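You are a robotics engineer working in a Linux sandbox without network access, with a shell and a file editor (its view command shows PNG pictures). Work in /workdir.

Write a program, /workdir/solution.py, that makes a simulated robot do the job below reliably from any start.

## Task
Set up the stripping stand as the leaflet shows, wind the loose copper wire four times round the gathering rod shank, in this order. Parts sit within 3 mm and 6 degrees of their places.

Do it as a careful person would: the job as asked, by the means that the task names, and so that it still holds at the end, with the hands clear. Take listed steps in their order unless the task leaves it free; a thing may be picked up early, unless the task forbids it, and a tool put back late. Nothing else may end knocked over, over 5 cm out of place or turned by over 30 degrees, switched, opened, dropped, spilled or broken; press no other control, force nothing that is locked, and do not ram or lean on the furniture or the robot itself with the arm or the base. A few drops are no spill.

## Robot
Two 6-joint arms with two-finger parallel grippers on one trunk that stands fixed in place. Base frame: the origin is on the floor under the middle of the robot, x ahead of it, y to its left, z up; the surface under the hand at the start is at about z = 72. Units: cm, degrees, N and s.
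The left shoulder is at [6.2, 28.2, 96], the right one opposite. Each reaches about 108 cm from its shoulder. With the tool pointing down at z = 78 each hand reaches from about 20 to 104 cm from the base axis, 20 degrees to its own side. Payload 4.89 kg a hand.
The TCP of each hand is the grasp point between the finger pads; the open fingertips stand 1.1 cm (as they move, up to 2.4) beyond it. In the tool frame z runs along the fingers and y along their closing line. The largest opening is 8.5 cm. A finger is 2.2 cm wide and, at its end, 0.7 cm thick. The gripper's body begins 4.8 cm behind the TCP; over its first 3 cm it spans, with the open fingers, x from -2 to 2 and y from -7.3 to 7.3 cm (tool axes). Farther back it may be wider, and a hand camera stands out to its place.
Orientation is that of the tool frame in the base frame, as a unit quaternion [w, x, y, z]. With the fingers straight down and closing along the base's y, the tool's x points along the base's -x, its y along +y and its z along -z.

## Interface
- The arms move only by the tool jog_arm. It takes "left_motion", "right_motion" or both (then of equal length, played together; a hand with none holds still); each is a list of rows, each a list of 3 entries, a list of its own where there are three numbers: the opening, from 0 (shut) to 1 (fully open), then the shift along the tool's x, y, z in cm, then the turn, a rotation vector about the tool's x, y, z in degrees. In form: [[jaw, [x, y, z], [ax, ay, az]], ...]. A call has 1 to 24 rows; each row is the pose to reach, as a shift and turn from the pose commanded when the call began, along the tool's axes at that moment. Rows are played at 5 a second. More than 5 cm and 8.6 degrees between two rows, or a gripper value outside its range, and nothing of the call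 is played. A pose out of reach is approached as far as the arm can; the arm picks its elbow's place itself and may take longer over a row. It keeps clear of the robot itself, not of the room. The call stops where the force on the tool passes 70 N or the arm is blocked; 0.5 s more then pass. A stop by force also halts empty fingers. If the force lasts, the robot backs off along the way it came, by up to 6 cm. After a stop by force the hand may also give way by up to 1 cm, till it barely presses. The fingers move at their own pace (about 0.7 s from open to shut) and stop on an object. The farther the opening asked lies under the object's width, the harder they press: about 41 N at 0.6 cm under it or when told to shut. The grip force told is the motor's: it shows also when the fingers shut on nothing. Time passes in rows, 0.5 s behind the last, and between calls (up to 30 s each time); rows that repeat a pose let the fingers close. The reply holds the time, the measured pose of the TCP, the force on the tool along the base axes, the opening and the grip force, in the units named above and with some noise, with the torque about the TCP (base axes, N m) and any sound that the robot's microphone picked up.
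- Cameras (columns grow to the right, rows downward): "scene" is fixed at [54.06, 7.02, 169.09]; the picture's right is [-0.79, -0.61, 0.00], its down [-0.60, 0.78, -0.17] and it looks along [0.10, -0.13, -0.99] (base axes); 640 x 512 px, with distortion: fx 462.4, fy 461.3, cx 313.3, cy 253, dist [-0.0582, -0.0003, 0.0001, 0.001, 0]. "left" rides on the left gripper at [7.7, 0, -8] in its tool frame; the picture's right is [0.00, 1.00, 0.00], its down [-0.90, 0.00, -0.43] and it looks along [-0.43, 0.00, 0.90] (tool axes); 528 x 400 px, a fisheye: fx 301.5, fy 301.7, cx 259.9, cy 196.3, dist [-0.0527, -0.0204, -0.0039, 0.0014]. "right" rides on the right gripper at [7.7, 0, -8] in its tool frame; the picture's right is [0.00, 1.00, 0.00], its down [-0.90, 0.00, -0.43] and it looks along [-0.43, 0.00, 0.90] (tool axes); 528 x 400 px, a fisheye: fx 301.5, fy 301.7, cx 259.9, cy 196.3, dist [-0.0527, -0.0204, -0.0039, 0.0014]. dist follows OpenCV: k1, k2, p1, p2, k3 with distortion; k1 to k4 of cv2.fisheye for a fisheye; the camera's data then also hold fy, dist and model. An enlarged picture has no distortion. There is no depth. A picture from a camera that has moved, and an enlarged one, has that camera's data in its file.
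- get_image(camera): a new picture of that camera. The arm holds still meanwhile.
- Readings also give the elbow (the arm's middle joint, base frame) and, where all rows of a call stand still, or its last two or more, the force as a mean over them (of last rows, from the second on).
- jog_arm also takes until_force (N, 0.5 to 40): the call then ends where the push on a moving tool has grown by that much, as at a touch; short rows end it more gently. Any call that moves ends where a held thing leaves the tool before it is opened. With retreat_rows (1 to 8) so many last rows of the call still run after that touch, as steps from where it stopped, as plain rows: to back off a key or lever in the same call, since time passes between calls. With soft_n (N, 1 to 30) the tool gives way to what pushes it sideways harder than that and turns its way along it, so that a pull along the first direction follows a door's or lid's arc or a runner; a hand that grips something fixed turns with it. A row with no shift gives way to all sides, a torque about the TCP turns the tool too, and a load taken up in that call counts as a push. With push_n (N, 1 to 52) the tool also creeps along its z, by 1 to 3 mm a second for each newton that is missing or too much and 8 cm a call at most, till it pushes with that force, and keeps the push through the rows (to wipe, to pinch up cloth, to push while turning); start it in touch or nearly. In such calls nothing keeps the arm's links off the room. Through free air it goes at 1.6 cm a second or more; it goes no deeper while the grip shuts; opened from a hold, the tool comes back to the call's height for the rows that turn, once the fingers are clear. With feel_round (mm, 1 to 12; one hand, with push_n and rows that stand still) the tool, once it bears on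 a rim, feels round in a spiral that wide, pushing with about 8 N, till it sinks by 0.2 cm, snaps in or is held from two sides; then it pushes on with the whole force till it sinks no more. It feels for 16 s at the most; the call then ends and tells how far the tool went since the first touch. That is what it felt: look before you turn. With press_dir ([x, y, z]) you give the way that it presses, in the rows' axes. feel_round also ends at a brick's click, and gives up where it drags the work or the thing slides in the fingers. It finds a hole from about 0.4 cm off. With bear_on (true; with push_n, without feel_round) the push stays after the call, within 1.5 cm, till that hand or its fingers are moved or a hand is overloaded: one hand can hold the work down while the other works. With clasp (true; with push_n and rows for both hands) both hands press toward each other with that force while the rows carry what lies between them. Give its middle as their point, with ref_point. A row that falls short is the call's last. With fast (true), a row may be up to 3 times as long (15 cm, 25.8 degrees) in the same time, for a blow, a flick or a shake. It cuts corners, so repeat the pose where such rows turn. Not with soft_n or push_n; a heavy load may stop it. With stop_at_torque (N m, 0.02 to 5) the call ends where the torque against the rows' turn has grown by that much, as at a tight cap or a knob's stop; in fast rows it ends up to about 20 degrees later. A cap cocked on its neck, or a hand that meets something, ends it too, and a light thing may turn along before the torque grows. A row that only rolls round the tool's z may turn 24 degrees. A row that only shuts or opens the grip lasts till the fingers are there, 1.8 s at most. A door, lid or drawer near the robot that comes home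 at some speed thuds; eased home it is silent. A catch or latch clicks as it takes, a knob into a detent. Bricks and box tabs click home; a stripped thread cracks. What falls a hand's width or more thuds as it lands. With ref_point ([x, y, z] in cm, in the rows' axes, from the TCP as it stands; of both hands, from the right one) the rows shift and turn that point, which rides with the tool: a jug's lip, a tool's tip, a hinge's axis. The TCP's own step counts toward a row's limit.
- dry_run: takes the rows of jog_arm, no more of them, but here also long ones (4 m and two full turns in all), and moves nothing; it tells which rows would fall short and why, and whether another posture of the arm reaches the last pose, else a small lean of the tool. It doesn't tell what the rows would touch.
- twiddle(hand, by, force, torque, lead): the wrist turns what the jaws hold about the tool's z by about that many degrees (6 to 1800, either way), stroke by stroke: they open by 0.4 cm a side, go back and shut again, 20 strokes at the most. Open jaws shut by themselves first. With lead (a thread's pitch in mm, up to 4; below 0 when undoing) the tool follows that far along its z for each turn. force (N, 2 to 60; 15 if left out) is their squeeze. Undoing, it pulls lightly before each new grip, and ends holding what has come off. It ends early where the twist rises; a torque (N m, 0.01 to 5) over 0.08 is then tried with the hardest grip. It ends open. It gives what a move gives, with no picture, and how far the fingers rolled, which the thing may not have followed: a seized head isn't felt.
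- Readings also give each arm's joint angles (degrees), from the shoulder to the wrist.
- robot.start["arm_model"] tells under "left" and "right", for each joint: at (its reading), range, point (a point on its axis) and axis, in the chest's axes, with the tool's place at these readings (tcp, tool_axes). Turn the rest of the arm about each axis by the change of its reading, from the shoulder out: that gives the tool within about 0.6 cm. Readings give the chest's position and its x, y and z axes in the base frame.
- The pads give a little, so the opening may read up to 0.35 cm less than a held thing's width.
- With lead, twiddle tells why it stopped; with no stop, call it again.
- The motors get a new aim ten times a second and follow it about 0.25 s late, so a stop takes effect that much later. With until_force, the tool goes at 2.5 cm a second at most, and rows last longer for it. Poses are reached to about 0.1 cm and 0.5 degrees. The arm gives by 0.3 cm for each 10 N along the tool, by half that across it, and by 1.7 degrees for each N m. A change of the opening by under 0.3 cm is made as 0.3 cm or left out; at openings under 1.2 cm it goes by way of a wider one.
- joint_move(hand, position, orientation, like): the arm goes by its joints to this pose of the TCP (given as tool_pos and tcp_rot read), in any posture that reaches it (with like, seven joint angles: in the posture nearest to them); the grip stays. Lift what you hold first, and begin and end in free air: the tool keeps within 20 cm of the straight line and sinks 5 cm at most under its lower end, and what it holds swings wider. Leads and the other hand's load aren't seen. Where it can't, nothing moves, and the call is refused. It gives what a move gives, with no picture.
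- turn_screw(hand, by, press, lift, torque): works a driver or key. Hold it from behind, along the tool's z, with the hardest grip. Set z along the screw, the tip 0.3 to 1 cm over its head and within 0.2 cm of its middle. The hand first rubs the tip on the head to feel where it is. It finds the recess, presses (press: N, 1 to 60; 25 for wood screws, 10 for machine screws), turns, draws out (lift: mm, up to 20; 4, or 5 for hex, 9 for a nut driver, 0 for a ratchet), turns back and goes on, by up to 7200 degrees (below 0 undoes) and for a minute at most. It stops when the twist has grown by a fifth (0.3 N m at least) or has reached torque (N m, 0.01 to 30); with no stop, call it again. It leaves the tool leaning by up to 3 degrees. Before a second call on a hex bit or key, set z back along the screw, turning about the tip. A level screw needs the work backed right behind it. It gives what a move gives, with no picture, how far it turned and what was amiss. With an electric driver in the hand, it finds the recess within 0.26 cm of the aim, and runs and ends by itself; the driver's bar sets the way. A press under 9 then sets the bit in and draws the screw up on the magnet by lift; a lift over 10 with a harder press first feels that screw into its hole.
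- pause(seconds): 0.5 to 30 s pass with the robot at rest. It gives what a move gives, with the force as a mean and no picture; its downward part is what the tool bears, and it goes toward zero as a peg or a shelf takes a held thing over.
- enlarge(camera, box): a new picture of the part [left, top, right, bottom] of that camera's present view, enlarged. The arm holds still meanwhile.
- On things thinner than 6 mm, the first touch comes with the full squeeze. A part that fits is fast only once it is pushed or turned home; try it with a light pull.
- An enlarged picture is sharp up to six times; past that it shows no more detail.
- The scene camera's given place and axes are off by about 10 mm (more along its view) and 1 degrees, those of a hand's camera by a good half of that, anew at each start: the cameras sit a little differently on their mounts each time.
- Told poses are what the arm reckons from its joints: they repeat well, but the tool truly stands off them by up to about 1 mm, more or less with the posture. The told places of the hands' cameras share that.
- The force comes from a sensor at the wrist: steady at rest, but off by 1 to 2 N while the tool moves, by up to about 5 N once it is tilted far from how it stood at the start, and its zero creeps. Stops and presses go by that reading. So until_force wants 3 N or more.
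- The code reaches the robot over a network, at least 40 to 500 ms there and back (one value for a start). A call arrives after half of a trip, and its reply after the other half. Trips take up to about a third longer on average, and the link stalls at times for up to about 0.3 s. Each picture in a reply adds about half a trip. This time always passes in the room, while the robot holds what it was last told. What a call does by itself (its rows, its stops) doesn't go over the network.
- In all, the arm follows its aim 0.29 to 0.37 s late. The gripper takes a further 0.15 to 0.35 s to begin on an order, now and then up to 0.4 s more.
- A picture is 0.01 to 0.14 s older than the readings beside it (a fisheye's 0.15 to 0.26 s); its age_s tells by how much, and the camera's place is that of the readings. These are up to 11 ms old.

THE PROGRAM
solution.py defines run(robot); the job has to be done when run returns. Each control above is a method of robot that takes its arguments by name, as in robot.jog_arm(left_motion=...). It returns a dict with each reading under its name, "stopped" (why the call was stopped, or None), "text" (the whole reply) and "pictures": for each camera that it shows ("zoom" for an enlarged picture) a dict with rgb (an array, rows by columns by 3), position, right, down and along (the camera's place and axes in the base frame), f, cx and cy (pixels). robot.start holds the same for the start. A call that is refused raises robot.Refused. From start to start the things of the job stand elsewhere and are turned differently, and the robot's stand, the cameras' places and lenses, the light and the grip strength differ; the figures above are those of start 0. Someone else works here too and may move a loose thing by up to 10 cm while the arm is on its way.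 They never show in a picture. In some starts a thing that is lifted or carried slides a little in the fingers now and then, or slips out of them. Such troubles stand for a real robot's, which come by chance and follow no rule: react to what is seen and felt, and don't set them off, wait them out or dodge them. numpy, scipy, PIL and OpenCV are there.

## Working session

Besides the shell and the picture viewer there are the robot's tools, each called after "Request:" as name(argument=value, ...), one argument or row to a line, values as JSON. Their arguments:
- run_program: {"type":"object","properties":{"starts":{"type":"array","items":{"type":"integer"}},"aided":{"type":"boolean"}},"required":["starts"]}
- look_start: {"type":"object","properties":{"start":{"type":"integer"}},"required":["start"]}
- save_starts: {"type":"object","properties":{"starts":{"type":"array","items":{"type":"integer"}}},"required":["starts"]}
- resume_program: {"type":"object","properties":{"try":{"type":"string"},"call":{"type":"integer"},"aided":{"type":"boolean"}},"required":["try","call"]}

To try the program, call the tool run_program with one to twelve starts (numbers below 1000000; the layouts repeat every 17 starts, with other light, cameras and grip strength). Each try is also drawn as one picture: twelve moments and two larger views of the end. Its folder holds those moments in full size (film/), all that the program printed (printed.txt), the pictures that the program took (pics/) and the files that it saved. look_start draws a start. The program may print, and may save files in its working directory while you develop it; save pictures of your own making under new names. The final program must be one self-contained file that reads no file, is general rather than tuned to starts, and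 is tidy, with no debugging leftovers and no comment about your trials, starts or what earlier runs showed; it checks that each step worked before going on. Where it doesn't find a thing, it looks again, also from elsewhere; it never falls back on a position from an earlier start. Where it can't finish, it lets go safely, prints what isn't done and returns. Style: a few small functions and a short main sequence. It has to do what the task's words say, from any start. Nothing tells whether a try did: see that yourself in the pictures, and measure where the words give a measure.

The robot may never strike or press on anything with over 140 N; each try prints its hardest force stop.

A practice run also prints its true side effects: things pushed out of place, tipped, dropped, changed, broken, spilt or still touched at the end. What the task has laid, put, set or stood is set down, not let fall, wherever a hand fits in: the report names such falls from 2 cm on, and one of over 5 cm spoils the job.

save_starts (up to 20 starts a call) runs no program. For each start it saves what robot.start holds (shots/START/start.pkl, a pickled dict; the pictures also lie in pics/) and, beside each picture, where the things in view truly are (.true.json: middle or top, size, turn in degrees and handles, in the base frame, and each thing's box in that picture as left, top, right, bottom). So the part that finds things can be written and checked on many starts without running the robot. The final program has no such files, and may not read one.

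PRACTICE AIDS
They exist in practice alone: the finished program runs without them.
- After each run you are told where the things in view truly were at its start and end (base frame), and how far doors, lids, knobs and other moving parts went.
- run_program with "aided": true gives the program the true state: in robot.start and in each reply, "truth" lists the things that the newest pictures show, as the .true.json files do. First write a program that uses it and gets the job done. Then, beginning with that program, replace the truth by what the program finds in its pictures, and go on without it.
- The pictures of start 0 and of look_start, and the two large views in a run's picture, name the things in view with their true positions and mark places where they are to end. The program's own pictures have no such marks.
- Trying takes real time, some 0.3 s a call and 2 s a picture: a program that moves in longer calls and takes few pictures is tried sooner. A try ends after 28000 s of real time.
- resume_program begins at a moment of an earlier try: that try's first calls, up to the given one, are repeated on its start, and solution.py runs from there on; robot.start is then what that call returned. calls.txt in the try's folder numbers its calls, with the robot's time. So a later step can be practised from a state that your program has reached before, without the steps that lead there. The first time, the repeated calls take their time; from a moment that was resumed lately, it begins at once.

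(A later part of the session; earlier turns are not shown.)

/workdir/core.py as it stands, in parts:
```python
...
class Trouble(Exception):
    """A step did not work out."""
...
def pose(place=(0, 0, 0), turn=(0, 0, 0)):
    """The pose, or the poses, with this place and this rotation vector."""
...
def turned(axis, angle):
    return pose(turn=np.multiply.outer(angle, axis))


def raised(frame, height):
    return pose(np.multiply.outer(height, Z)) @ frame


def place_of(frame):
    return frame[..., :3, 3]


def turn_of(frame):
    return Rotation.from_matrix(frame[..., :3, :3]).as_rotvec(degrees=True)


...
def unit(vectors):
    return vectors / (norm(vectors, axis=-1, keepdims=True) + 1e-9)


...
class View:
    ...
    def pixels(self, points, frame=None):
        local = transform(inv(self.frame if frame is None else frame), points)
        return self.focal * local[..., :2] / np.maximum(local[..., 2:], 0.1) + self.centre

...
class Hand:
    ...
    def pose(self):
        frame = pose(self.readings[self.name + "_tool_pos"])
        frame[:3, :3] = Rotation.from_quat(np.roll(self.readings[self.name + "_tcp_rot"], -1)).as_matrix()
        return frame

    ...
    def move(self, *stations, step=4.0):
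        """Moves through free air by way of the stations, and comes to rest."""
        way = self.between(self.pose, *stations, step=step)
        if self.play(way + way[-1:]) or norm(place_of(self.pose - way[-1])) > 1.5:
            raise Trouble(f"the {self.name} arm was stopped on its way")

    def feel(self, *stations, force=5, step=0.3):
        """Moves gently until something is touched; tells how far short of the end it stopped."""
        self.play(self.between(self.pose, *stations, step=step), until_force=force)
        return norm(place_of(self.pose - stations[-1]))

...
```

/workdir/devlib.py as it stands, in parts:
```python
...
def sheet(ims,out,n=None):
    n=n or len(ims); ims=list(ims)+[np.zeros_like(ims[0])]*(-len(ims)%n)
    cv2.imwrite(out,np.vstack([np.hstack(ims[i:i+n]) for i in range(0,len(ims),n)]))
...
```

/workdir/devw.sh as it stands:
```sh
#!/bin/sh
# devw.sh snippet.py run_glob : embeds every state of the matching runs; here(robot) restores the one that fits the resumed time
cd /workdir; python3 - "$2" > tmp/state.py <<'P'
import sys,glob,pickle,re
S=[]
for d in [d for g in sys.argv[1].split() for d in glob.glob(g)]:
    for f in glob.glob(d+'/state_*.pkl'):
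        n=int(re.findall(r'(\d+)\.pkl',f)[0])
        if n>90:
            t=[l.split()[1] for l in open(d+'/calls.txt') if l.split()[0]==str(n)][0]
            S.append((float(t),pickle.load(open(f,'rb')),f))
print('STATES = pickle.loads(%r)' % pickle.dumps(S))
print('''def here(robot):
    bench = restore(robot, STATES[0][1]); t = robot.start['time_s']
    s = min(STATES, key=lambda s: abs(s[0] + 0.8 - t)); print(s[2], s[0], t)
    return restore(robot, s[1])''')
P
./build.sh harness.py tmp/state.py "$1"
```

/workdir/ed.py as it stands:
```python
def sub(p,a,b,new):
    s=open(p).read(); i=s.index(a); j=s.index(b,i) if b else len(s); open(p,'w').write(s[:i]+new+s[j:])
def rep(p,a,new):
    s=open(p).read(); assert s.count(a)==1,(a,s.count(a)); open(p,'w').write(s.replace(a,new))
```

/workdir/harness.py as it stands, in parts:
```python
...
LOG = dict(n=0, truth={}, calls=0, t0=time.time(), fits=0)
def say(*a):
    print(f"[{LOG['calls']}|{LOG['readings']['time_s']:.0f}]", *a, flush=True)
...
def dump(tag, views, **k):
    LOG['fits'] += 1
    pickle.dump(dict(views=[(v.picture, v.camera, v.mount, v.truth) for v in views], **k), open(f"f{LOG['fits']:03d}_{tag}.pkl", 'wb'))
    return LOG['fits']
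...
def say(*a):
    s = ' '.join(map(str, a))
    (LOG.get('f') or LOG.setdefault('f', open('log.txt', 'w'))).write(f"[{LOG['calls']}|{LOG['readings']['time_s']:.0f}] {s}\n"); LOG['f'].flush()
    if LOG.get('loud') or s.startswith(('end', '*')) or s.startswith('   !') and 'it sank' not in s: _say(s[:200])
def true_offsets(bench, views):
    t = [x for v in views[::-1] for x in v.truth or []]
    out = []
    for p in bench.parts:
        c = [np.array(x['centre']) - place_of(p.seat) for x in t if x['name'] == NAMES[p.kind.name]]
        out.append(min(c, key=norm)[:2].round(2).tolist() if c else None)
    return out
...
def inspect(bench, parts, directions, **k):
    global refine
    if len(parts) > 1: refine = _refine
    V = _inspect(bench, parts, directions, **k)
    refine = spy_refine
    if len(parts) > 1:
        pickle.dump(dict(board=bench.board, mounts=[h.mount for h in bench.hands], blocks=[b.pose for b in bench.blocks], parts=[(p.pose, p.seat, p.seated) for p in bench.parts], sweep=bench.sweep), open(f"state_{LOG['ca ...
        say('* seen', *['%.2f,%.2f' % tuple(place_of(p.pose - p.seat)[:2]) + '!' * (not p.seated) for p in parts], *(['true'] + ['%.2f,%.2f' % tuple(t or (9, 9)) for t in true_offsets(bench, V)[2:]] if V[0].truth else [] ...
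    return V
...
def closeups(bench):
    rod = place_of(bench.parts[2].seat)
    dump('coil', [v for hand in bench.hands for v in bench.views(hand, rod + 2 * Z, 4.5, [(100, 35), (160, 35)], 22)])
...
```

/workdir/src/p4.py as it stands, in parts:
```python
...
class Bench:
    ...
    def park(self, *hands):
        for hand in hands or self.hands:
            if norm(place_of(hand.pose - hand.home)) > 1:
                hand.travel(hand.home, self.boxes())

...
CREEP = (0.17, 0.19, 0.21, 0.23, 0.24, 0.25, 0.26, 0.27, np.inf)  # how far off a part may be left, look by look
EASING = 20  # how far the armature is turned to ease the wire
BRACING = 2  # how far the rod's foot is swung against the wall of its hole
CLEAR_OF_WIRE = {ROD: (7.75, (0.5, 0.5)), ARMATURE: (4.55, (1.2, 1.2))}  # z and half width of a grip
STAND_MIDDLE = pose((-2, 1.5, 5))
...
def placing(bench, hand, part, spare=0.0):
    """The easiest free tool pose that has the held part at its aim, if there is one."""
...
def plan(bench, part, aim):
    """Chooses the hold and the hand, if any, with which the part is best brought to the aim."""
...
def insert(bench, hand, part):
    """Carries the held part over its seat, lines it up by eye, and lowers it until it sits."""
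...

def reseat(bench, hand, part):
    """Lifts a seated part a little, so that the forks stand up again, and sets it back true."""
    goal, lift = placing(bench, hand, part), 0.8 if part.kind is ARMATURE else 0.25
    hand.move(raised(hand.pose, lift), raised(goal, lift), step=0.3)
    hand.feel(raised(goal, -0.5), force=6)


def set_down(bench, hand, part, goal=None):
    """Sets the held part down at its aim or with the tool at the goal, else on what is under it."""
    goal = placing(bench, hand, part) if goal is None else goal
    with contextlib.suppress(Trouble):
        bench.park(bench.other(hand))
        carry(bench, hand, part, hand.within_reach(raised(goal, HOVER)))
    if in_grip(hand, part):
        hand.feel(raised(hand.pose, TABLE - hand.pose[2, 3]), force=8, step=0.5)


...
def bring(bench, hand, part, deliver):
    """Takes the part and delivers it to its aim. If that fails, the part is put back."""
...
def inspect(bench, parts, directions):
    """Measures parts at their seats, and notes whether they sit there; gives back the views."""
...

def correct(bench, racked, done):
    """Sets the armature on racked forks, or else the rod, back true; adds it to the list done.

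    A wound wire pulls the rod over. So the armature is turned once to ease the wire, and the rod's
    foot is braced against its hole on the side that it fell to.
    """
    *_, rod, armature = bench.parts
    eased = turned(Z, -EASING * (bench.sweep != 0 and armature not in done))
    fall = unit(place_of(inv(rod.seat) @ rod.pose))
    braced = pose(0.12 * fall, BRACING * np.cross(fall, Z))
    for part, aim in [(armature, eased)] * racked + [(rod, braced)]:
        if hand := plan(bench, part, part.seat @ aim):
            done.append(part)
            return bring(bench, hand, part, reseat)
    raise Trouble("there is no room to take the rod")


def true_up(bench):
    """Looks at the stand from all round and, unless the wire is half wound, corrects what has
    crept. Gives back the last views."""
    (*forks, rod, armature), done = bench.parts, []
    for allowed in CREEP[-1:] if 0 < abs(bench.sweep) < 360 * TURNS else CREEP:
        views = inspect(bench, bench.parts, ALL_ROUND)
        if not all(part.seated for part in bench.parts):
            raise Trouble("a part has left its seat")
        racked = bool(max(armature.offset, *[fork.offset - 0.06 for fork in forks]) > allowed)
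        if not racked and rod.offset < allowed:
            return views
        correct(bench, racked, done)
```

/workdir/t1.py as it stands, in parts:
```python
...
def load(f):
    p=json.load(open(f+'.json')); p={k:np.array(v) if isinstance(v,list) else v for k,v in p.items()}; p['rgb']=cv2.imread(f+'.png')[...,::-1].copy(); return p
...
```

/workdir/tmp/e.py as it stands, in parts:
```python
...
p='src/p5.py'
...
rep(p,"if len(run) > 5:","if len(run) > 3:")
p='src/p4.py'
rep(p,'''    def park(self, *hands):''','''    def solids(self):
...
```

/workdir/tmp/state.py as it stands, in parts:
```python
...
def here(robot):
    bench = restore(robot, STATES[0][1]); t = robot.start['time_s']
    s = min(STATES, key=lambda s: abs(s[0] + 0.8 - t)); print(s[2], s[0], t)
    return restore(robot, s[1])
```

View /workdir/tmp/a.png

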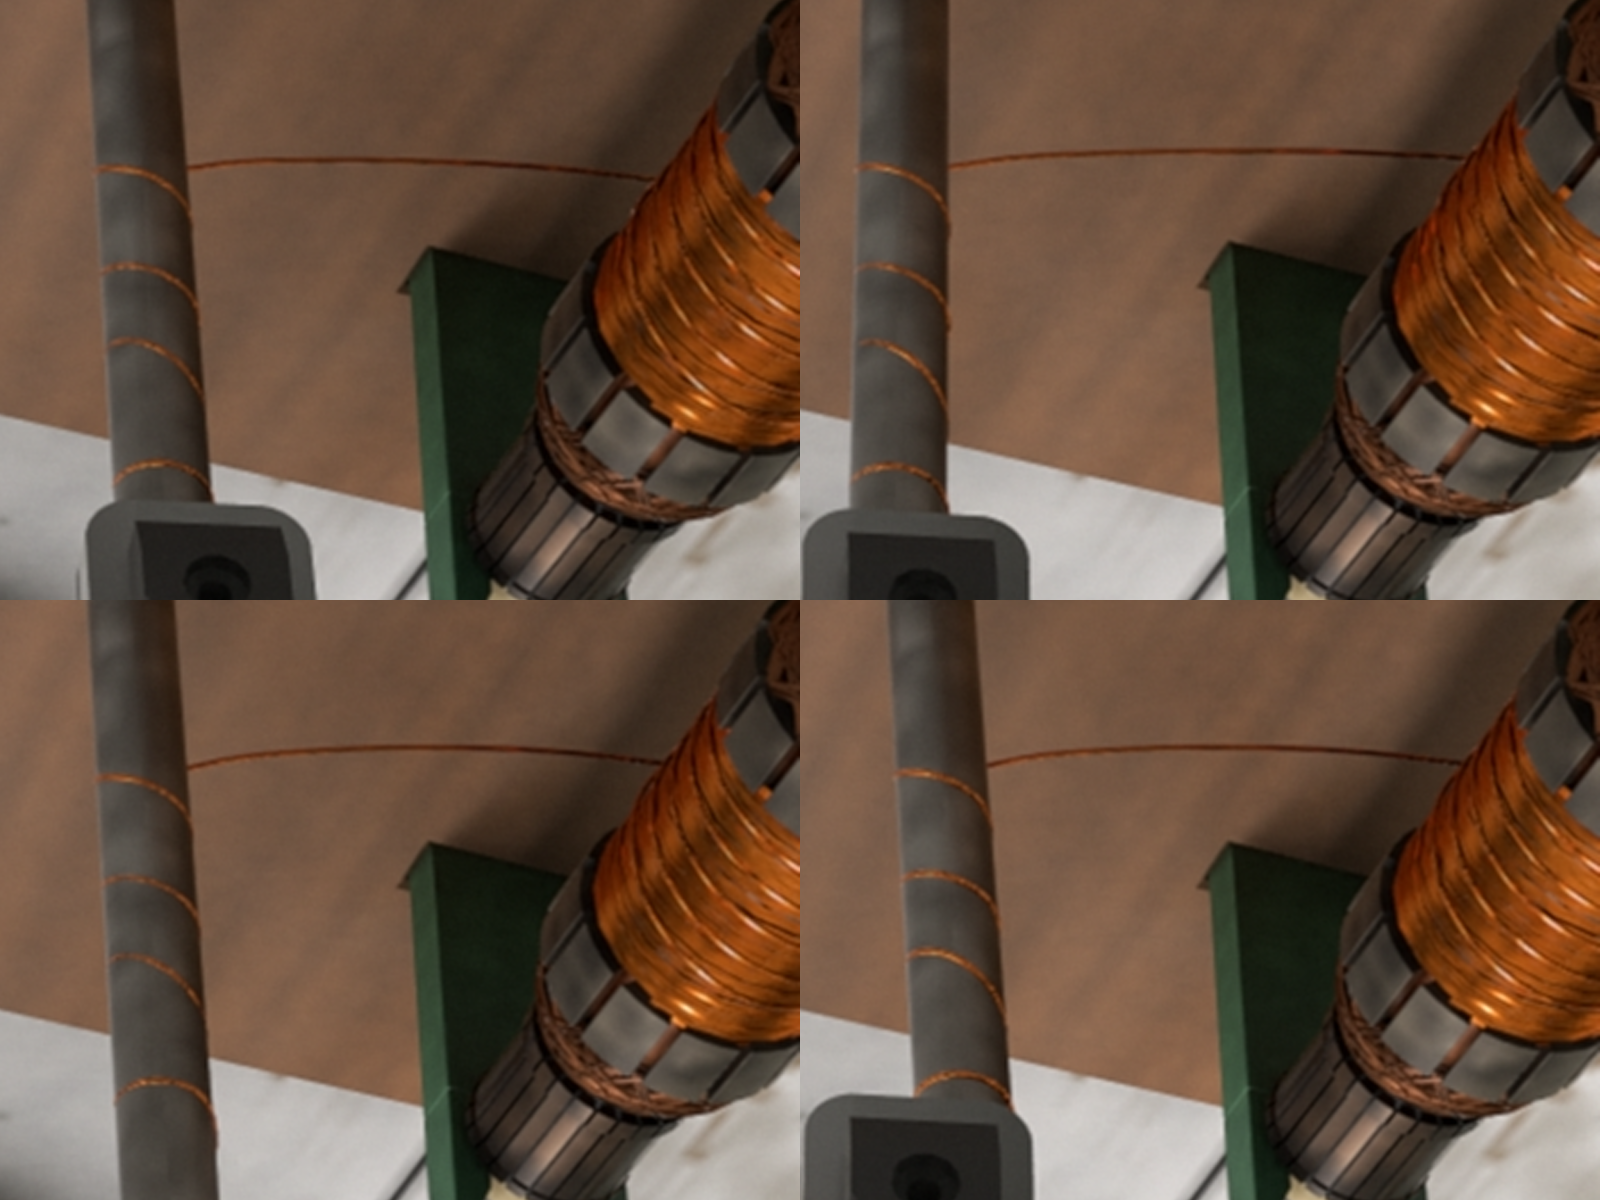

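```bash
cd /workdir && cat > tl.py <<'P'
# tl.py globs: offsets before and right after winding, and at the end
import glob,pickle,re,sys,numpy as np
for d in sorted(x for g in sys.argv[1:] for x in glob.glob(g)):
    S=[pickle.load(open(f,'rb')) for f in sorted(glob.glob(d+'/state_*.pkl'),key=lambda f:int(re.findall(r'(\d+)\.pkl',f)[0]))]
    post=[s for s in S if s['sweep']]
    if not post: continue
    pre=S[len(S)-len(post)-1]
    o=lambda s,i:(s['parts'][i][0]-s['parts'][i][1])[:2,3]*10
    f=lambda s:'%4.1f %4.1f A%4.1f R%4.1f,%4.1f'%(o(s,0)[1],o(s,1)[1],o(s,3)[1],*o(s,2))
    n=int(d.split('start')[1])
    print(n,'L%2d'%(n%17),'%4.1f %4.1f A%4.1f'%(o(pre,0)[1],o(pre,1)[1],o(pre,3)[1]),'|',f(post[0]),'|',len(post)-1)
P
python3 tl.py 'runs/05[4-7]_*'
```

```text
102 L 0  0.7 -0.4 A-1.4 |  1.1 -1.7 A-2.9 R 3.5, 0.2 | 2
103 L 1 -0.5 -0.6 A-0.4 |  1.1 -1.2 A-3.3 R 3.4, 0.7 | 2
104 L 2 -0.2  0.1 A 1.3 |  1.1 -1.3 A-3.0 R 3.1, 0.4 | 2
105 L 3 -0.8 -0.2 A-0.5 |  1.4 -1.3 A-3.1 R 2.3, 3.2 | 3
106 L 4 -0.0  0.2 A-1.1 |  1.2 -1.5 A-3.0 R 3.1, 2.4 | 2
107 L 5  0.1 -0.5 A-1.6 |  1.2 -1.2 A-3.2 R 3.3, 0.7 | 3
108 L 6 -0.9 -0.9 A-0.4 |  0.3 -0.1 A-1.8 R 0.1,-0.1 | 6
109 L 7  0.1  0.1 A-0.8 |  1.7 -1.3 A-3.0 R 2.1, 2.8 | 3
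110 L 8 -0.7 -0.2 A 0.6 |  1.4 -1.5 A-3.0 R 3.6, 0.5 | 4
111 L 9 -0.6 -0.4 A-0.4 |  1.2 -1.2 A-3.1 R 3.2, 1.0 | 1
112 L10 -0.1  0.2 A-0.3 |  1.0 -0.9 A-3.1 R 0.9, 0.2 | 1
113 L11  0.3 -0.2 A 0.5 |  1.3 -0.9 A-2.3 R 2.2,-2.1 | 6
114 L12  0.4  0.5 A 0.2 |  1.0 -1.0 A-3.1 R 3.4, 1.4 | 3
115 L13 -0.8 -0.3 A 0.4 |  1.4 -1.4 A-3.1 R 3.2, 0.8 | 1
117 L15 -0.7 -0.5 A-1.3 |  1.0 -1.7 A-3.2 R 2.9, 2.4 | 2
118 L16  0.1 -0.4 A 0.4 |  1.0 -1.6 A-2.9 R 3.1, 0.7 | 1
119 L 0 -0.2 -0.4 A 0.6 |  1.2 -1.3 A-3.1 R 2.8, 0.6 | 3
120 L 1  0.3  0.5 A 0.3 |  1.1 -1.0 A-3.1 R 2.4, 0.2 | 1
121 L 2  0.2 -0.4 A 0.3 |  0.6 -0.8 A-1.7 R 3.3, 0.7 | 1
122 L 3  0.1  0.2 A-0.1 |  0.7 -1.7 A-3.1 R 2.6, 2.8 | 3
123 L 4 -0.1  0.4 A-0.2 |  0.4 -1.2 A-2.4 R 3.4, 0.5 | 2
124 L 5 -0.8  0.1 A-0.8 |  1.0 -1.2 A-2.4 R 2.6, 2.3 | 3
125 L 6  0.0  0.0 A-1.4 |  1.3 -1.0 A-3.2 R-0.4, 0.5 | 5
126 L 7 -0.2 -0.3 A-0.2 |  0.7 -1.0 A-2.4 R 2.7, 2.9 | 2
127 L 8  0.0  0.2 A 0.6 |  1.5 -1.5 A-3.0 R 3.2, 0.7 | 1
128 L 9  0.3  0.2 A 0.1 |  0.0 -1.6 A-3.1 R 2.2,-0.5 | 1
129 L10 -0.9 -0.8 A 0.4 |  1.0 -1.8 A-3.2 R 3.0, 0.8 | 3
130 L11 -0.3 -0.3 A 0.7 |  1.3 -1.2 A-2.8 R 3.7,-1.1 | 14
131 L12 -0.8  0.1 A 0.6 |  1.2 -1.3 A-3.1 R 3.8, 1.0 | 3
132 L13  0.3  0.3 A-0.9 |  1.1 -1.6 A-3.1 R 2.6, 2.7 | 2
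133 L14  0.0  0.1 A-0.8 |  1.2 -1.3 A-3.1 R 2.6, 0.2 | 2
134 L15 -0.0  0.2 A 0.1 |  1.2 -1.3 A-2.9 R 2.2, 3.3 | 3
135 L16 -0.2 -0.2 A 0.4 |  1.2 -1.3 A-3.2 R 2.5, 0.7 | 1
136 L 0 -0.2  0.1 A-0.0 |  1.1 -1.3 A-3.1 R 2.7, 1.7 | 1
137 L 1 -0.4  0.3 A-0.7 |  0.9 -1.5 A-3.1 R 2.0,-0.2 | 1
140 L 4 -0.1  0.2 A-1.3 |  1.2 -1.4 A-3.2 R 3.0, 2.6 | 5
141 L 5 -0.3  0.4 A-0.3 |  1.1 -1.5 A-2.7 R 3.0, 2.7 | 3
142 L 6  0.2 -0.9 A 1.0 |  0.4  0.2 A-0.8 R 2.3, 0.3 | 5
145 L 9 -0.6 -0.1 A 0.9 |  1.2 -1.2 A-3.2 R 3.2, 1.1 | 9
147 L11  0.2  0.4 A 0.4 |  1.1 -1.0 A-2.3 R 3.4,-0.7 | 6
148 L12  0.0 -0.3 A-1.5 |  0.2 -0.7 A-1.6 R 3.2,-0.5 | 1
```

```bash
cd /workdir && python3 - <<'P'
from ed import *
sub('src/p4.py','def reseat(','def set_down(','''def reseat(bench, hand, part):
    """Takes a part's weight off its seat, so that the forks stand up again, and sets it true."""
    goal = placing(bench, hand, part)
    hand.move(raised(hand.pose, 0.1), raised(goal, 0.22), step=0.15)
    hand.feel(raised(goal, -0.5))


''')
P
cat > tmp/snip3.py <<'P'
def fix(bench, part, angle):
    say('* fix', part.kind.name, angle)
    bring(bench, plan(bench, part, part.seat @ turned(Z, angle)), part, reseat)
    dump('look', inspect(bench, bench.parts, [(130, 62), (85, 45)]))
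def _run(robot):
    bench = here(robot); *_, rod, arm = bench.parts
    try:
        for part, a in ((arm, -20), (arm, -45), (arm, -45), (arm, -45), (rod, 0)):
            fix(bench, part, a)
    finally:
        closeups(bench); bench.park()
P
./devw.sh tmp/snip3.py 'runs/057_start145'
```

```text
1242 main.py
```

Request:
resume_program(
  try="057_start145",
  call=194,
  aided=true,
)

```text
start 145: the program ran to its end; ended at 824 s after 109 calls; force stops 0; side effects: none; picture: runs/062_start145/film.png
truly, at the start (base frame, cm): stand fork middle [79.1, -27.7, 77.2], turned -121.0 degrees; stand fork middle [76.5, -31.9, 77.2], turned -121.0 degrees; gathering rod middle [87.9, 21.2, 80.5], turned -105.0 degrees; scorched armature middle [75.3, 10.4, 73.8], turned -158.0 degrees; loose copper wire middle [75.2, 12.4, 73.4]; gathering rod shank top [87.9, 21.2, 80.5], turned -99.0 degrees; slotted block middle [77.8, -29.8, 73.1], turned -121.0 degrees; rod block middle [87.9, 21.2, 73.4], turned -105.0 degrees
truly, at the end (base frame, cm): stand fork middle [82.3, -10.9, 77.0], turned -90.0 degrees; stand fork middle [82.3, 0.8, 77.0], turned -90.0 degrees; gathering rod middle [73.8, -4.0, 80.5], turned -114.0 degrees; scorched armature middle [82.2, -4.6, 79.6], turned -90.0 degrees; loose copper wire middle [79.7, -4.3, 80.7]; gathering rod shank top [73.8, -4.0, 80.5], turned 79.0 degrees
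runs/057_start145/state_194.pkl 571.5 572.6
[2|574] * fix armature -20
[22|618] * seen 0.07,-0.07 0.07,0.06 0.31,0.11 0.01,0.12 true 0.31,0.11 0.00,0.03
[22|618] * fix armature -45
[41|661] * seen 0.04,-0.03 0.05,0.01 0.32,0.09 0.05,-0.00 true 0.31,0.01 0.10,-0.07
[41|661] * fix armature -45
[60|705] * seen 0.08,-0.06 0.06,0.03 0.31,0.07 0.05,0.04 true 0.31,0.01 0.00,-0.07
[60|705] * fix armature -45
[79|748] * seen 0.06,-0.03 0.05,0.00 0.23,0.16 -0.07,-0.02 true 0.21,0.11 -0.10,-0.17
[79|748] * fix rod 0
[98|791] * seen 0.03,0.01 0.05,-0.00 -0.03,0.06 -0.05,-0.01 true 0.01,0.01 -0.10,-0.17
[109|824] end real 887s pictures 29
```

```bash
cd /workdir && cat > tg.py <<'P'
# tg.py glob view-indices: crops of the feed strand in each dump
from devlib import *
import sys
ims=[]
for f in sorted(glob.glob(sys.argv[1])):
    d=load(f)
    for k in map(int,sys.argv[2:]):
        v=d['V'][k]; rod=np.array([t for t in v.truth if t['name']=='gathering rod'][0]['centre']); rod=np.array([round((rod[0]-3.8)/5)*5+3.8,round((rod[1]-1)/5)*5+1,80.5])
        c=v.pixels(np.array([rod+(4.5,0,1)]))[0]
        ims.append(cv2.resize(cv2.getRectSubPix(np.uint8(v.rgb[...,::-1]),(300,200),tuple(c)),(540,360),interpolation=cv2.INTER_CUBIC))
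sheet(ims,'tmp/a.png',3 if len(sys.argv)==3 else 2)
P
python3 tg.py 'runs/062_*/f*look.pkl' 3
```

```text
Traceback (most recent call last):
  File "/workdir/tg.py", line 8, in <module>
    v=d['V'][k]; rod=np.array([t for t in v.truth if t['name']=='gathering rod'][0]['centre']); rod=np.array([round((rod[0]-3.8)/5)*5+3.8,round((rod[1]-1)/5)*5+1,80.5])
                                          ^^^^^^^
AttributeError: 'View' object has no attribute 'truth'
```

View /workdir/tmp/a.png

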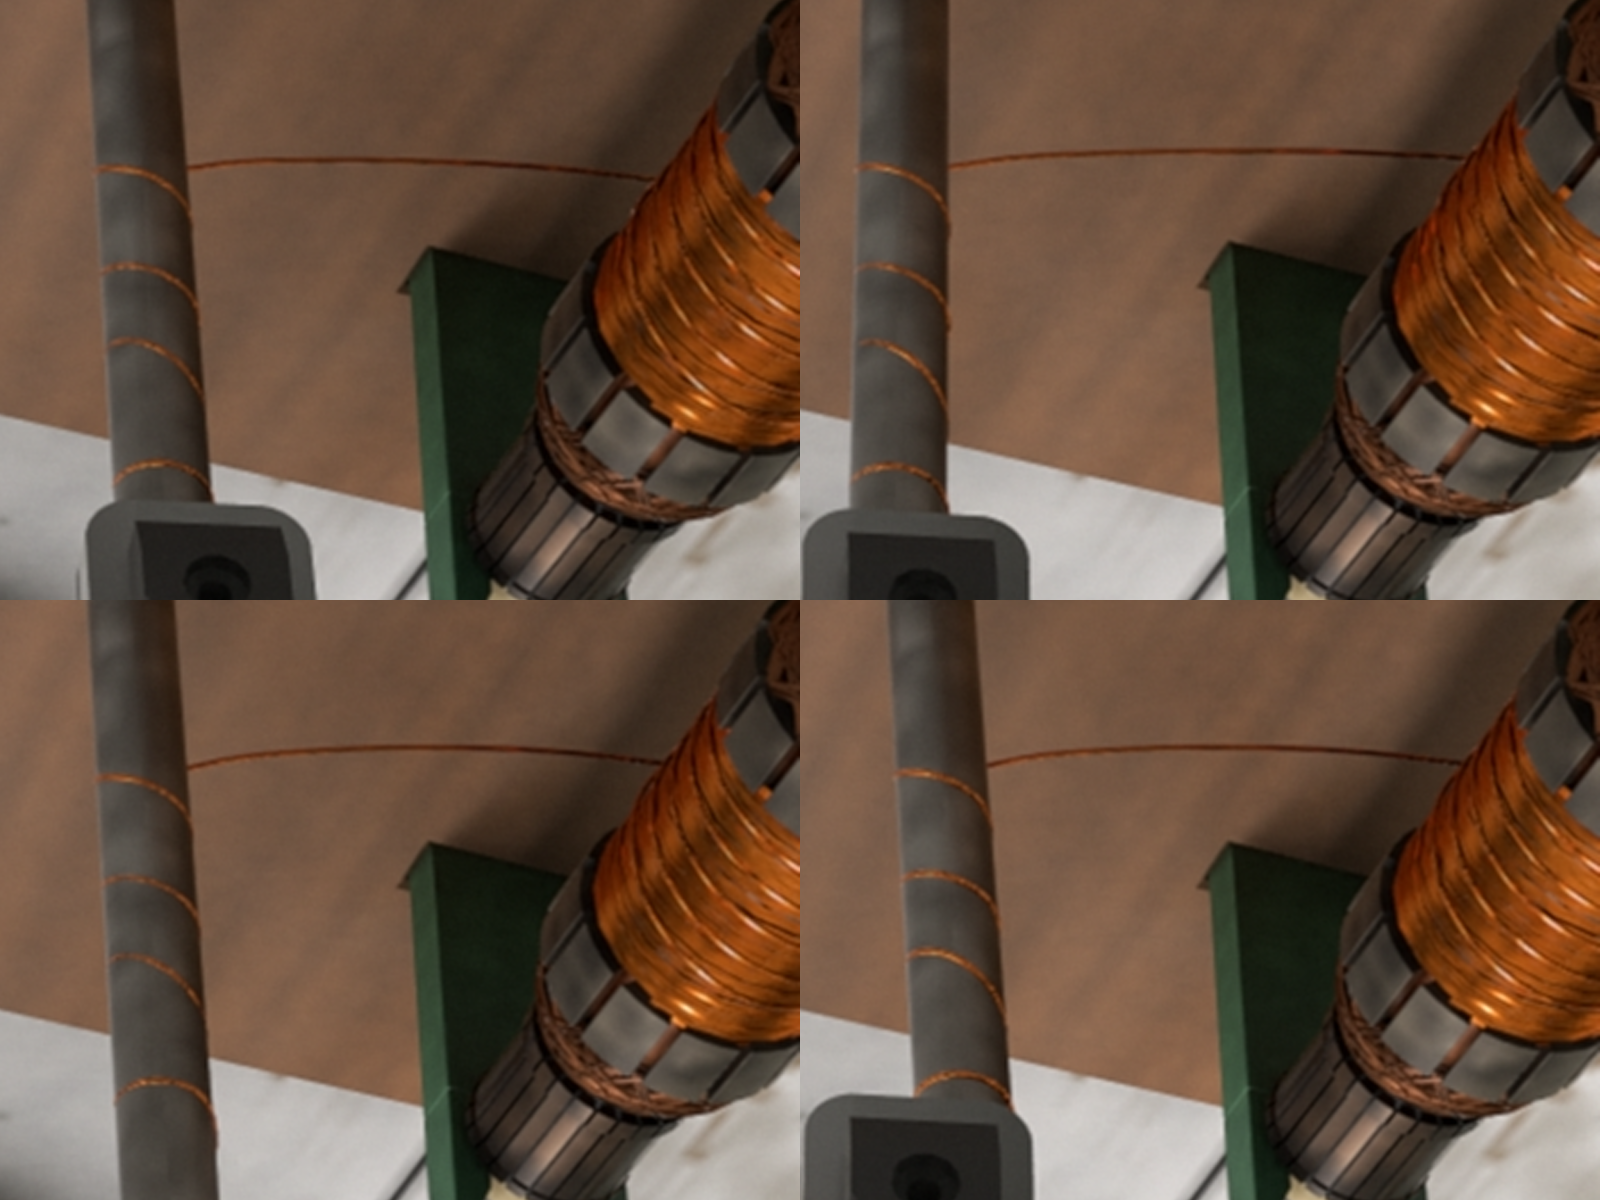

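```bash
cd /workdir && sed -i "s/v.truth if/d['views'][k][3] if/" tg.py && python3 tg.py 'runs/062_*/f*look.pkl' 3
```

```text
(no output)
```

View /workdir/tmp/a.png

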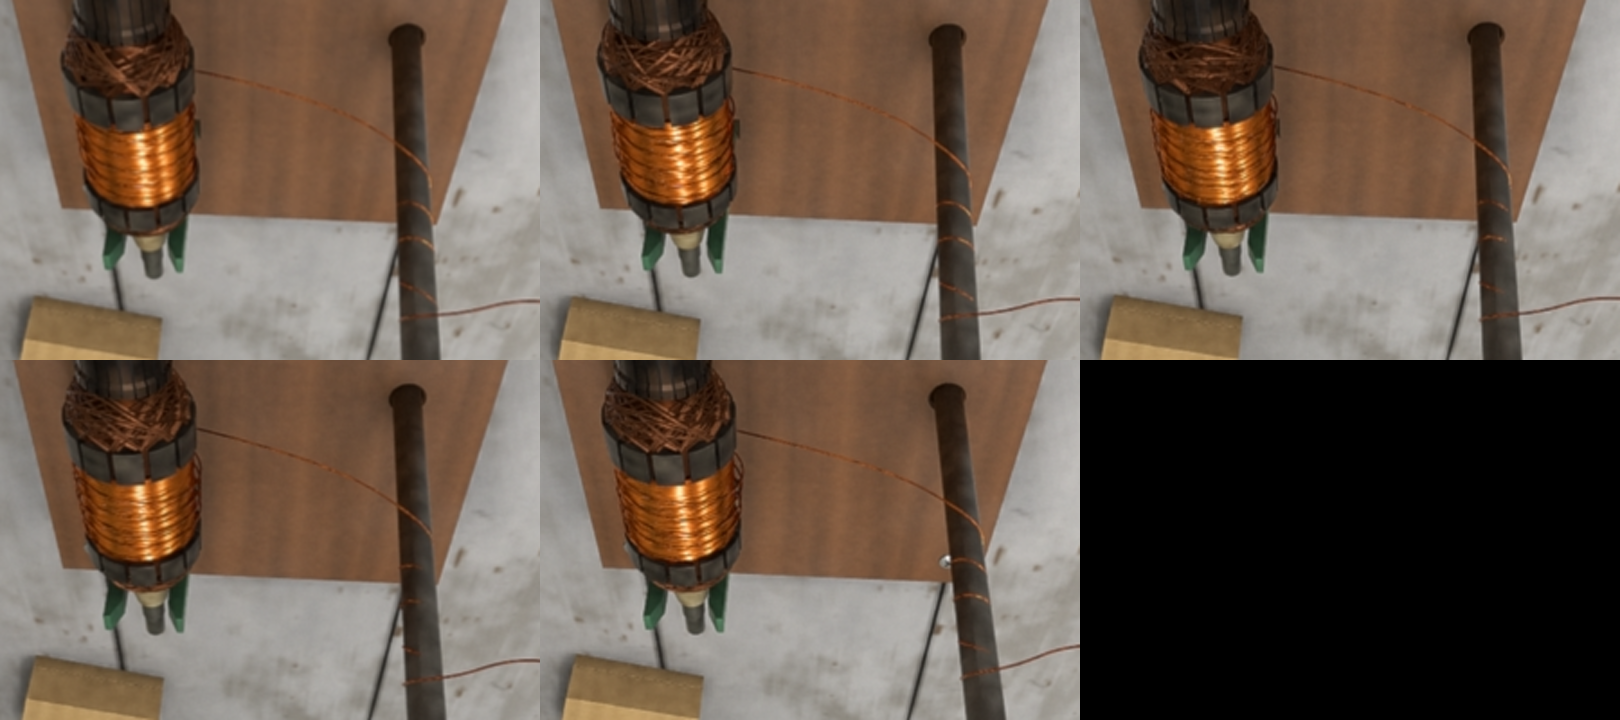

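```bash
cd /workdir && python3 - <<'P'
from ed import *
sub('src/p4.py','def correct(','def true_up(','''def correct(bench, racked, done):
    """Sets the armature or the rod back true, and adds it to the list done.

    A wound wire pulls the rod over. So the armature is turned to ease the wire, farther if the rod
    has fallen again, and the rod's foot is braced against its hole on the side that it fell to.
    """
    *_, rod, armature = bench.parts
    fall = place_of(inv(rod.seat) @ rod.pose)
    pull = np.clip(fall[0] / 0.3, -1, 1) * (bench.sweep != 0)
    aims = [(rod, pose(0.12 * unit(fall), BRACING * np.cross(unit(fall), Z)))]
    if racked or (done[-1:] == [rod] and abs(pull) > 0.5):
        aims[:0] = [(armature, turned(Z, -pull * angle)) for angle in [60, 40] * (rod in done) + [25, 10]]
    for part, aim in aims:
        if hand := plan(bench, part, part.seat @ aim):
            done.append(part)
            return bring(bench, hand, part, reseat)
    raise Trouble("there is no room to take the rod")


''')
rep('src/p4.py','EASING = 20  # how far the armature is turned to ease the wire\n','')
s=open('harness.py').read()
s+='''_reseat = reseat
def reseat(bench, hand, part):
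    LOG['did'] = f"{part.kind.name[0]}{turn_of(inv(part.seat) @ part.aim)[2]:.0f}"; _reseat(bench, hand, part)
'''
s=s.replace("say('* seen', *['%.2f,%.2f' % tuple(place_of(p.pose - p.seat)[:2]) + '!' * (not p.seated) for p in parts], *(['true'] + ['%.2f,%.2f' % tuple(t or (9, 9)) for t in true_offsets(bench, V)[2:]] if V[0].truth else []))",
"say('*', LOG.pop('did', '-'), *['%.0f,%.0f' % tuple(100 * place_of(p.pose - p.seat)[:2]) + '!' * (not p.seated) for p in parts])")
open('harness.py','w').write(s)
P
ls runs/056_start130/state* runs/054_start108/state* runs/055_start125/state* | sed 's/.*start//;s/.state_/@/;s/.pkl//' | tr '\n' ' '
./devw.sh tmp/snip2.py 'runs/057_start140 runs/057_start142 runs/057_start147'
```

```text
108@123 108@143 108@172 108@224 108@23 108@254 108@283 108@312 108@341 108@370 108@399 108@48 108@72 108@97 125@128 125@146 125@175 125@197 125@220 125@23 125@246 125@266 125@295 125@324 125@396 125@425 125@454 125@48 125@483 125@512 125@541 125@72 130@126 130@147 130@221 130@23 130@252 130@282 130@313 130@343 130@374 130@404 130@437 130@468 130@48 130@498 130@529 130@559 130@589 130@620 130@650 130@72 130@97 1243 main.py
```

Request:
resume_program(
  try="057_start140",
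  call=198,
)

```text
start 140: the program ran to its end; ended at 1094 s after 179 calls; force stops 0; side effects: none; picture: runs/063_start140/film.png
truly, at the start (base frame, cm): stand fork middle [88.3, -21.6, 77.2], turned -121.0 degrees; stand fork middle [85.7, -25.9, 77.2], turned -121.0 degrees; gathering rod middle [93.2, 23.4, 80.5], turned -78.0 degrees; scorched armature middle [74.2, 19.4, 73.8], turned -141.0 degrees; loose copper wire middle [73.5, 21.3, 73.4]; gathering rod shank top [93.2, 23.4, 80.5], turned -69.0 degrees; slotted block middle [87.0, -23.7, 73.1], turned -121.0 degrees; rod block middle [93.2, 23.4, 73.4], turned -78.0 degrees
truly, at the end (base frame, cm): stand fork middle [87.3, -5.9, 77.0], turned -90.0 degrees; stand fork middle [87.3, 5.9, 77.0], turned -90.0 degrees; gathering rod middle [79.1, 0.9, 80.6], turned -98.0 degrees; scorched armature middle [87.4, 0.3, 79.6], turned -90.0 degrees; loose copper wire middle [84.8, 0.9, 80.5]; gathering rod shank top [79.1, 0.9, 80.6], turned -12.0 degrees
runs/057_start140/state_198.pkl 623.9 625.2
[24|684] * - 5,12 5,-12 32,25 -15,-32
[56|765] * a-25 6,-2 3,4 32,26 -9,1
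[87|844] * r0 8,-4 2,1 38,4 -9,1
[93|865] * opening 3.11 for 2.4
Trouble: the armature is not in the fingers.
[128|953] * - 5,7 4,-6 35,6 3,-17
[159|1034] * r0 8,11 8,-3 33,-8 9,-15
[165|1053] * opening 3.19 for 2.4
Trouble: the armature is not in the fingers.
['the rod sits 3.4 mm off its place', 'the wire is not wound']
[179|1094] end real 1034s pictures 53
```

Request:
resume_program(
  try="057_start147",
  call=222,
)

```text
start 147: the program ran to its end; ended at 1155 s after 203 calls; force stops 0; side effects: none; picture: runs/064_start147/film.png
truly, at the start (base frame, cm): stand fork middle [75.4, -22.7, 77.2], turned -101.0 degrees; stand fork middle [74.5, -27.6, 77.2], turned -101.0 degrees; gathering rod middle [95.1, 20.4, 80.5], turned -88.0 degrees; scorched armature middle [74.5, 11.9, 73.8], turned 48.0 degrees; loose copper wire middle [72.4, 10.3, 73.6]; gathering rod shank top [95.1, 20.4, 80.5], turned -88.0 degrees; slotted block middle [75.0, -25.2, 73.1], turned -101.0 degrees; rod block middle [95.1, 20.4, 73.4], turned -88.0 degrees
truly, at the end (base frame, cm): stand fork middle [87.3, 0.8, 77.0], turned -90.0 degrees; stand fork middle [87.3, -10.9, 77.0], turned -90.0 degrees; gathering rod middle [79.1, -4.0, 80.6], turned -112.0 degrees; scorched armature middle [87.2, -4.7, 79.6], turned -90.0 degrees; loose copper wire middle [83.9, -3.6, 80.4]; gathering rod shank top [79.1, -4.0, 80.6], turned 0.0 degrees
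runs/057_start147/state_222.pkl 656.0 657.2
[23|710] * - 10,12 13,-9 35,-8 -18,-25
[54|786] * a-25 10,-4 5,-1 37,-2 -10,-8
[84|859] * r-0 11,-3 6,-14 34,2 -11,-30
Trouble: something is in the way of the armature.
[123|954] * - 11,4 7,-15 35,-1 -15,-30
[154|1030] * a-25 14,-5 9,0 35,-0 -9,4
[184|1102] * r-0 8,-3 9,2 32,4 -9,-11
Trouble: something is in the way of the armature.
['the rod sits 3.2 mm off its place', 'the wire is not wound']
[203|1155] end real 1151s pictures 62
```

Request:
resume_program(
  try="057_start142",
  call=194,
)

```text
start 142: the program ran to its end; ended at 799 s after 53 calls; force stops 0; side effects: none; picture: runs/065_start142/film.png
truly, at the start (base frame, cm): stand fork middle [59.1, -19.2, 77.2], turned -58.0 degrees; stand fork middle [61.7, -23.4, 77.2], turned -58.0 degrees; gathering rod middle [83.2, 17.9, 80.5], turned -80.0 degrees; scorched armature middle [67.5, 17.2, 73.8], turned 21.0 degrees; loose copper wire middle [67.5, 17.5, 73.9]; gathering rod shank top [83.2, 17.9, 80.5], turned -76.0 degrees; slotted block middle [60.4, -21.3, 73.1], turned -58.0 degrees; rod block middle [83.2, 17.9, 73.4], turned -80.0 degrees
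truly, at the end (base frame, cm): stand fork middle [77.3, 5.8, 77.0], turned -90.0 degrees; stand fork middle [77.3, -6.0, 77.0], turned -90.0 degrees; gathering rod middle [69.1, 1.0, 80.6], turned -83.0 degrees; scorched armature middle [77.3, 0.2, 79.6], turned -90.0 degrees; loose copper wire middle [75.0, 0.7, 81.3]; gathering rod shank top [69.1, 1.0, 80.6], turned -4.0 degrees; slotted block middle [60.4, -21.3, 73.1], turned -58.0 degrees
runs/057_start140/state_198.pkl 623.9 624.3
[24|683] * - 5,12! 5,-14! 30,26! -17,-32!
Trouble: a part has left its seat.
Trouble: the fork lay awkwardly and had to be moved first.
['the fork is not seated', 'the fork is not seated', 'the rod is not seated', 'the armature is not seated', 'the wire is not wound']
[53|798] end real 960s pictures 18
```

```bash
cd /workdir && grep -h -A2 "plan.*w 2.4" runs/063_start140/log.txt runs/064_start147/log.txt runs/062_start145/log.txt | grep -v "fit\|--" | cut -c1-150
```

```text
[24|684] plan right w 2.4 pick yaw 91 lean [  0. -30.   0.] place yaw 90 lean [-0. -5.  0.] 0.0s
[29|699]   feel right short 0.08 [0.9, 1.0, 0.4] 4.4
[87|844] plan right w 2.4 pick yaw 93 lean [  7. -60.   0.] place yaw 90 lean [ 6.  0. -0.] 0.0s
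[92|863]   feel right short 0.13 [-1.3, 2.4, 1.2] 4.76
[159|1034] plan right w 2.4 pick yaw 94 lean [  8. -60.   0.] place yaw 90 lean [ 6.  0. -0.] 0.0s
[164|1051]   feel right short 0.10 [-1.5, 2.7, 1.4] 4.73
[23|710] plan right w 2.4 pick yaw 90 lean [  0. -30.   0.] place yaw 90 lean [-0. -5.  0.] 0.0s
[28|724]   feel right short 0.12 [0.3, 0.2, 0.9] 4.41
[84|859] plan right w 2.4 pick yaw 90 lean [  0. -61.   0.] place yaw 90 lean [-0.  0.  0.] 0.0s
[89|874]   feel right short 4.13 [-1.5, -0.5, 2.0] 4.43
[123|954] plan right w 2.4 pick yaw 90 lean [  0. -31.   0.] place yaw 90 lean [-0. -5.  0.] 0.0s
[128|968]   feel right short 0.12 [0.8, 0.5, 0.6] 4.47
[184|1102] plan right w 2.4 pick yaw 90 lean [ -0. -61.   0.] place yaw 90 lean [-0.  0.  0.] 0.0s
[189|1117]   feel right short 4.07 [-2.1, -0.3, 1.3] 4.41
[2|574] plan right w 2.4 pick yaw 90 lean [ -0. -15.   0.] place yaw 90 lean [-0.  5.  0.] 0.0s
[7|585]   feel right short 0.11 [-0.2, -0.6, 1.2] 4.4
[22|618] plan right w 2.4 pick yaw 92 lean [  8. -31.   0.] place yaw 89 lean [ 6. 15. -0.] 0.0s
[26|628]   feel right short 0.06 [-1.2, -1.0, 0.9] 4.4
[41|661] plan right w 2.4 pick yaw 92 lean [  7. -31.   0.] place yaw 89 lean [ 6. 15. -0.] 0.0s
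[45|670]   feel right short 0.04 [-1.7, -1.3, 0.9] 4.44
[60|705] plan right w 2.4 pick yaw 91 lean [  7. -28.   0.] place yaw 89 lean [ 6. 15. -0.] 0.0s
[64|714]   feel right short 0.07 [-1.3, -0.8, 0.2] 4.48
```

```bash
cd /workdir && python3 - <<'P'
from ed import *
sub('src/p4.py','def correct(','def true_up(','''def correct(bench, racked, done):
    """Sets the armature or the rod back true, and adds it to the list done.

    A wound wire pulls the rod over, so the armature is turned to ease it. If the rod falls again,
    the armature is turned farther, and the rod is turned as well.
    """
    *_, rod, armature = bench.parts
    ahead, aside, _ = np.clip(5 * place_of(inv(rod.seat) @ rod.pose), -1, 1) * (bench.sweep != 0)
    again = rod in done
    options = [(rod, np.clip(aside - np.sign(bench.sweep) * ahead, -1, 1) * again, 1)]
    if racked or (done[-1:] == [rod] and abs(ahead) > 0.7):
        options.insert(0, (armature, -ahead, 3 if again and abs(ahead) > 0.7 else 1))
    for part, share, strokes in options:
        if hand := plan(bench, part, part.seat @ turned(Z, share * EASING)):
            for _ in range(strokes):
                bring(bench, hand, part, reseat)
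                part.pose = part.seat
            return done.append(part)
    raise Trouble("there is no room to take the rod")


''')
rep('src/p4.py',"BRACING = 2  # how far the rod's foot is swung against the wall of its hole\n",'EASING = 23  # how far the armature or the rod is turned at a stroke to ease the wire\n')
P
./devw.sh tmp/snip2.py 'runs/057_start140 runs/057_start145 runs/057_start147'
```

```text
1245 main.py
```

Request:
resume_program(
  try="057_start140",
  call=198,
)

```text
start 140: the program ran to its end; ended at 1280 s after 260 calls; force stops 0; side effects: none; picture: runs/066_start140/film.png
truly, at the start (base frame, cm): stand fork middle [88.3, -21.6, 77.2], turned -121.0 degrees; stand fork middle [85.7, -25.9, 77.2], turned -121.0 degrees; gathering rod middle [93.2, 23.4, 80.5], turned -78.0 degrees; scorched armature middle [74.2, 19.4, 73.8], turned -141.0 degrees; loose copper wire middle [73.5, 21.3, 73.4]; gathering rod shank top [93.2, 23.4, 80.5], turned -69.0 degrees; slotted block middle [87.0, -23.7, 73.1], turned -121.0 degrees; rod block middle [93.2, 23.4, 73.4], turned -78.0 degrees
truly, at the end (base frame, cm): stand fork middle [87.3, -5.9, 77.0], turned -90.0 degrees; stand fork middle [87.3, 5.8, 77.0], turned -90.0 degrees; gathering rod middle [78.8, 1.0, 80.5], turned -75.0 degrees; scorched armature middle [87.2, 0.4, 79.6], turned -90.0 degrees; loose copper wire middle [84.6, 1.0, 80.5]; gathering rod shank top [78.8, 1.0, 80.5], turned -8.0 degrees
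runs/057_start140/state_198.pkl 623.9 625.2
[24|683] * - 6,12 6,-14 28,28 -14,-31
[56|765] * a-23 7,-6 3,3 31,26 -5,-2
[87|844] * r-0 5,-7 3,3 38,10 -6,-2
[137|961] * a-23 7,-7 4,-0 39,3 -5,-8
[168|1040] * r23 8,-4 7,1 32,-17 -5,-8
[218|1159] * a-23 5,-4 7,4 28,-18 -11,-9
[249|1237] * r2 4,-5 11,1 3,-0 -11,-9
[249|1237] * trace11 len 5.0 sweep -1538..-1559 tip [-2.2 -3.9  5.6]
[]
[260|1280] end real 522s pictures 70
```

Request:
resume_program(
  try="057_start147",
  call=222,
)

```text
start 147: the program ran to its end; ended at 2155 s after 614 calls; force stops 0; side effects: none; picture: runs/067_start147/film.png
truly, at the start (base frame, cm): stand fork middle [75.4, -22.7, 77.2], turned -101.0 degrees; stand fork middle [74.5, -27.6, 77.2], turned -101.0 degrees; gathering rod middle [95.1, 20.4, 80.5], turned -88.0 degrees; scorched armature middle [74.5, 11.9, 73.8], turned 48.0 degrees; loose copper wire middle [72.4, 10.3, 73.6]; gathering rod shank top [95.1, 20.4, 80.5], turned -88.0 degrees; slotted block middle [75.0, -25.2, 73.1], turned -101.0 degrees; rod block middle [95.1, 20.4, 73.4], turned -88.0 degrees
truly, at the end (base frame, cm): stand fork middle [87.3, 0.9, 77.0], turned -90.0 degrees; stand fork middle [87.3, -11.0, 77.0], turned -90.0 degrees; gathering rod middle [79.0, -4.2, 80.6], turned -111.0 degrees; scorched armature middle [87.1, -4.7, 79.6], turned -90.0 degrees; loose copper wire middle [83.3, -3.9, 80.5]; gathering rod shank top [79.0, -4.2, 80.6], turned -42.0 degrees
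runs/057_start147/state_222.pkl 656.0 657.2
[23|710] * - 11,12 14,-11 35,-7 -17,-25
[54|788] * a-23 12,-4 5,-9 38,-3 -8,-18
[85|866] * a-23 10,-5 3,-6 37,-0 -14,-15
[115|939] * r-0 9,1 7,-15 35,-3 -16,-30
[164|1049] * a-23 11,-5 5,-2 36,-0 -14,-18
[194|1120] * r23 10,-4 4,-3 34,6 -14,-19
[243|1229] * a-23 10,-2 9,-3 36,-1 -9,-15
[273|1302] * r22 11,6 8,-2 33,6 -9,-15
[322|1411] * a-23 12,-2 5,-7 34,-1 -10,-20
[322|1411] * trace15 len 2.5 sweep -1361..-1345 tip [-0.3  2.8  5.2]
[329|1436] * drawn start -1340 loose 0.4 -> [-1339.8     3.4] [1.8, -1.5, 0.2]
[356|1509] * - 13,11 9,-10 23,-4 -20,-30
[387|1586] * a-23 10,3 9,4 35,-15 -13,-14
[418|1661] * a-23 7,2 7,-5 30,-12 -15,-24
[449|1738] * a-23 8,-2 9,-8 31,-18 -10,-26
[480|1815] * a-23 9,-3 7,-10 34,-19 -12,-28
[511|1891] * a-23 8,-3 10,-7 30,-17 -14,-27
[542|1967] * a-23 8,-2 6,-6 32,-25 -13,-24
[573|2043] * a-23 9,-1 7,-10 28,-15 -15,-19
[603|2115] * r-0 7,5 6,-8 26,-19 -18,-24
[603|2115] * trace24 len 5.25 sweep -1689..-1576 tip [-1.9 -1.9  5.1]
['the rod sits 3.2 mm off its place']
[614|2155] end real 1222s pictures 170
```

Request:
resume_program(
  try="057_start145",
  call=194,
)

```text
start 145: the program ran to its end; ended at 1121 s after 238 calls; force stops 0; side effects: none; picture: runs/068_start145/film.png
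truly, at the start (base frame, cm): stand fork middle [79.1, -27.7, 77.2], turned -121.0 degrees; stand fork middle [76.5, -31.9, 77.2], turned -121.0 degrees; gathering rod middle [87.9, 21.2, 80.5], turned -105.0 degrees; scorched armature middle [75.3, 10.4, 73.8], turned -158.0 degrees; loose copper wire middle [75.2, 12.4, 73.4]; gathering rod shank top [87.9, 21.2, 80.5], turned -99.0 degrees; slotted block middle [77.8, -29.8, 73.1], turned -121.0 degrees; rod block middle [87.9, 21.2, 73.4], turned -105.0 degrees
truly, at the end (base frame, cm): stand fork middle [82.3, -10.9, 77.0], turned -90.0 degrees; stand fork middle [82.3, 0.8, 77.0], turned -90.0 degrees; gathering rod middle [73.9, -4.0, 80.6], turned -61.0 degrees; scorched armature middle [82.3, -4.6, 79.6], turned -90.0 degrees; loose copper wire middle [79.8, -4.2, 80.7]; gathering rod shank top [73.9, -4.0, 80.6], turned -5.0 degrees
runs/057_start145/state_194.pkl 571.5 572.6
[22|621] * - 8,13 1,-12 36,7 -19,-32
[52|691] * a-23 8,-7 7,3 32,14 -4,-2
[81|758] * r-0 -0,-6 10,4 33,-12 -6,-1
[129|859] * a-23 13,-5 6,2 40,-2 -8,-5
[158|926] * r21 10,-5 10,0 32,-18 -5,-6
[206|1028] * a-23 8,-5 14,0 13,-4 2,-11
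[227|1084] * trace10 len 5.0 sweep -1496..-1545 tip [-1.3 -4.7  7.5]
[]
[238|1121] end real 422s pictures 69
```

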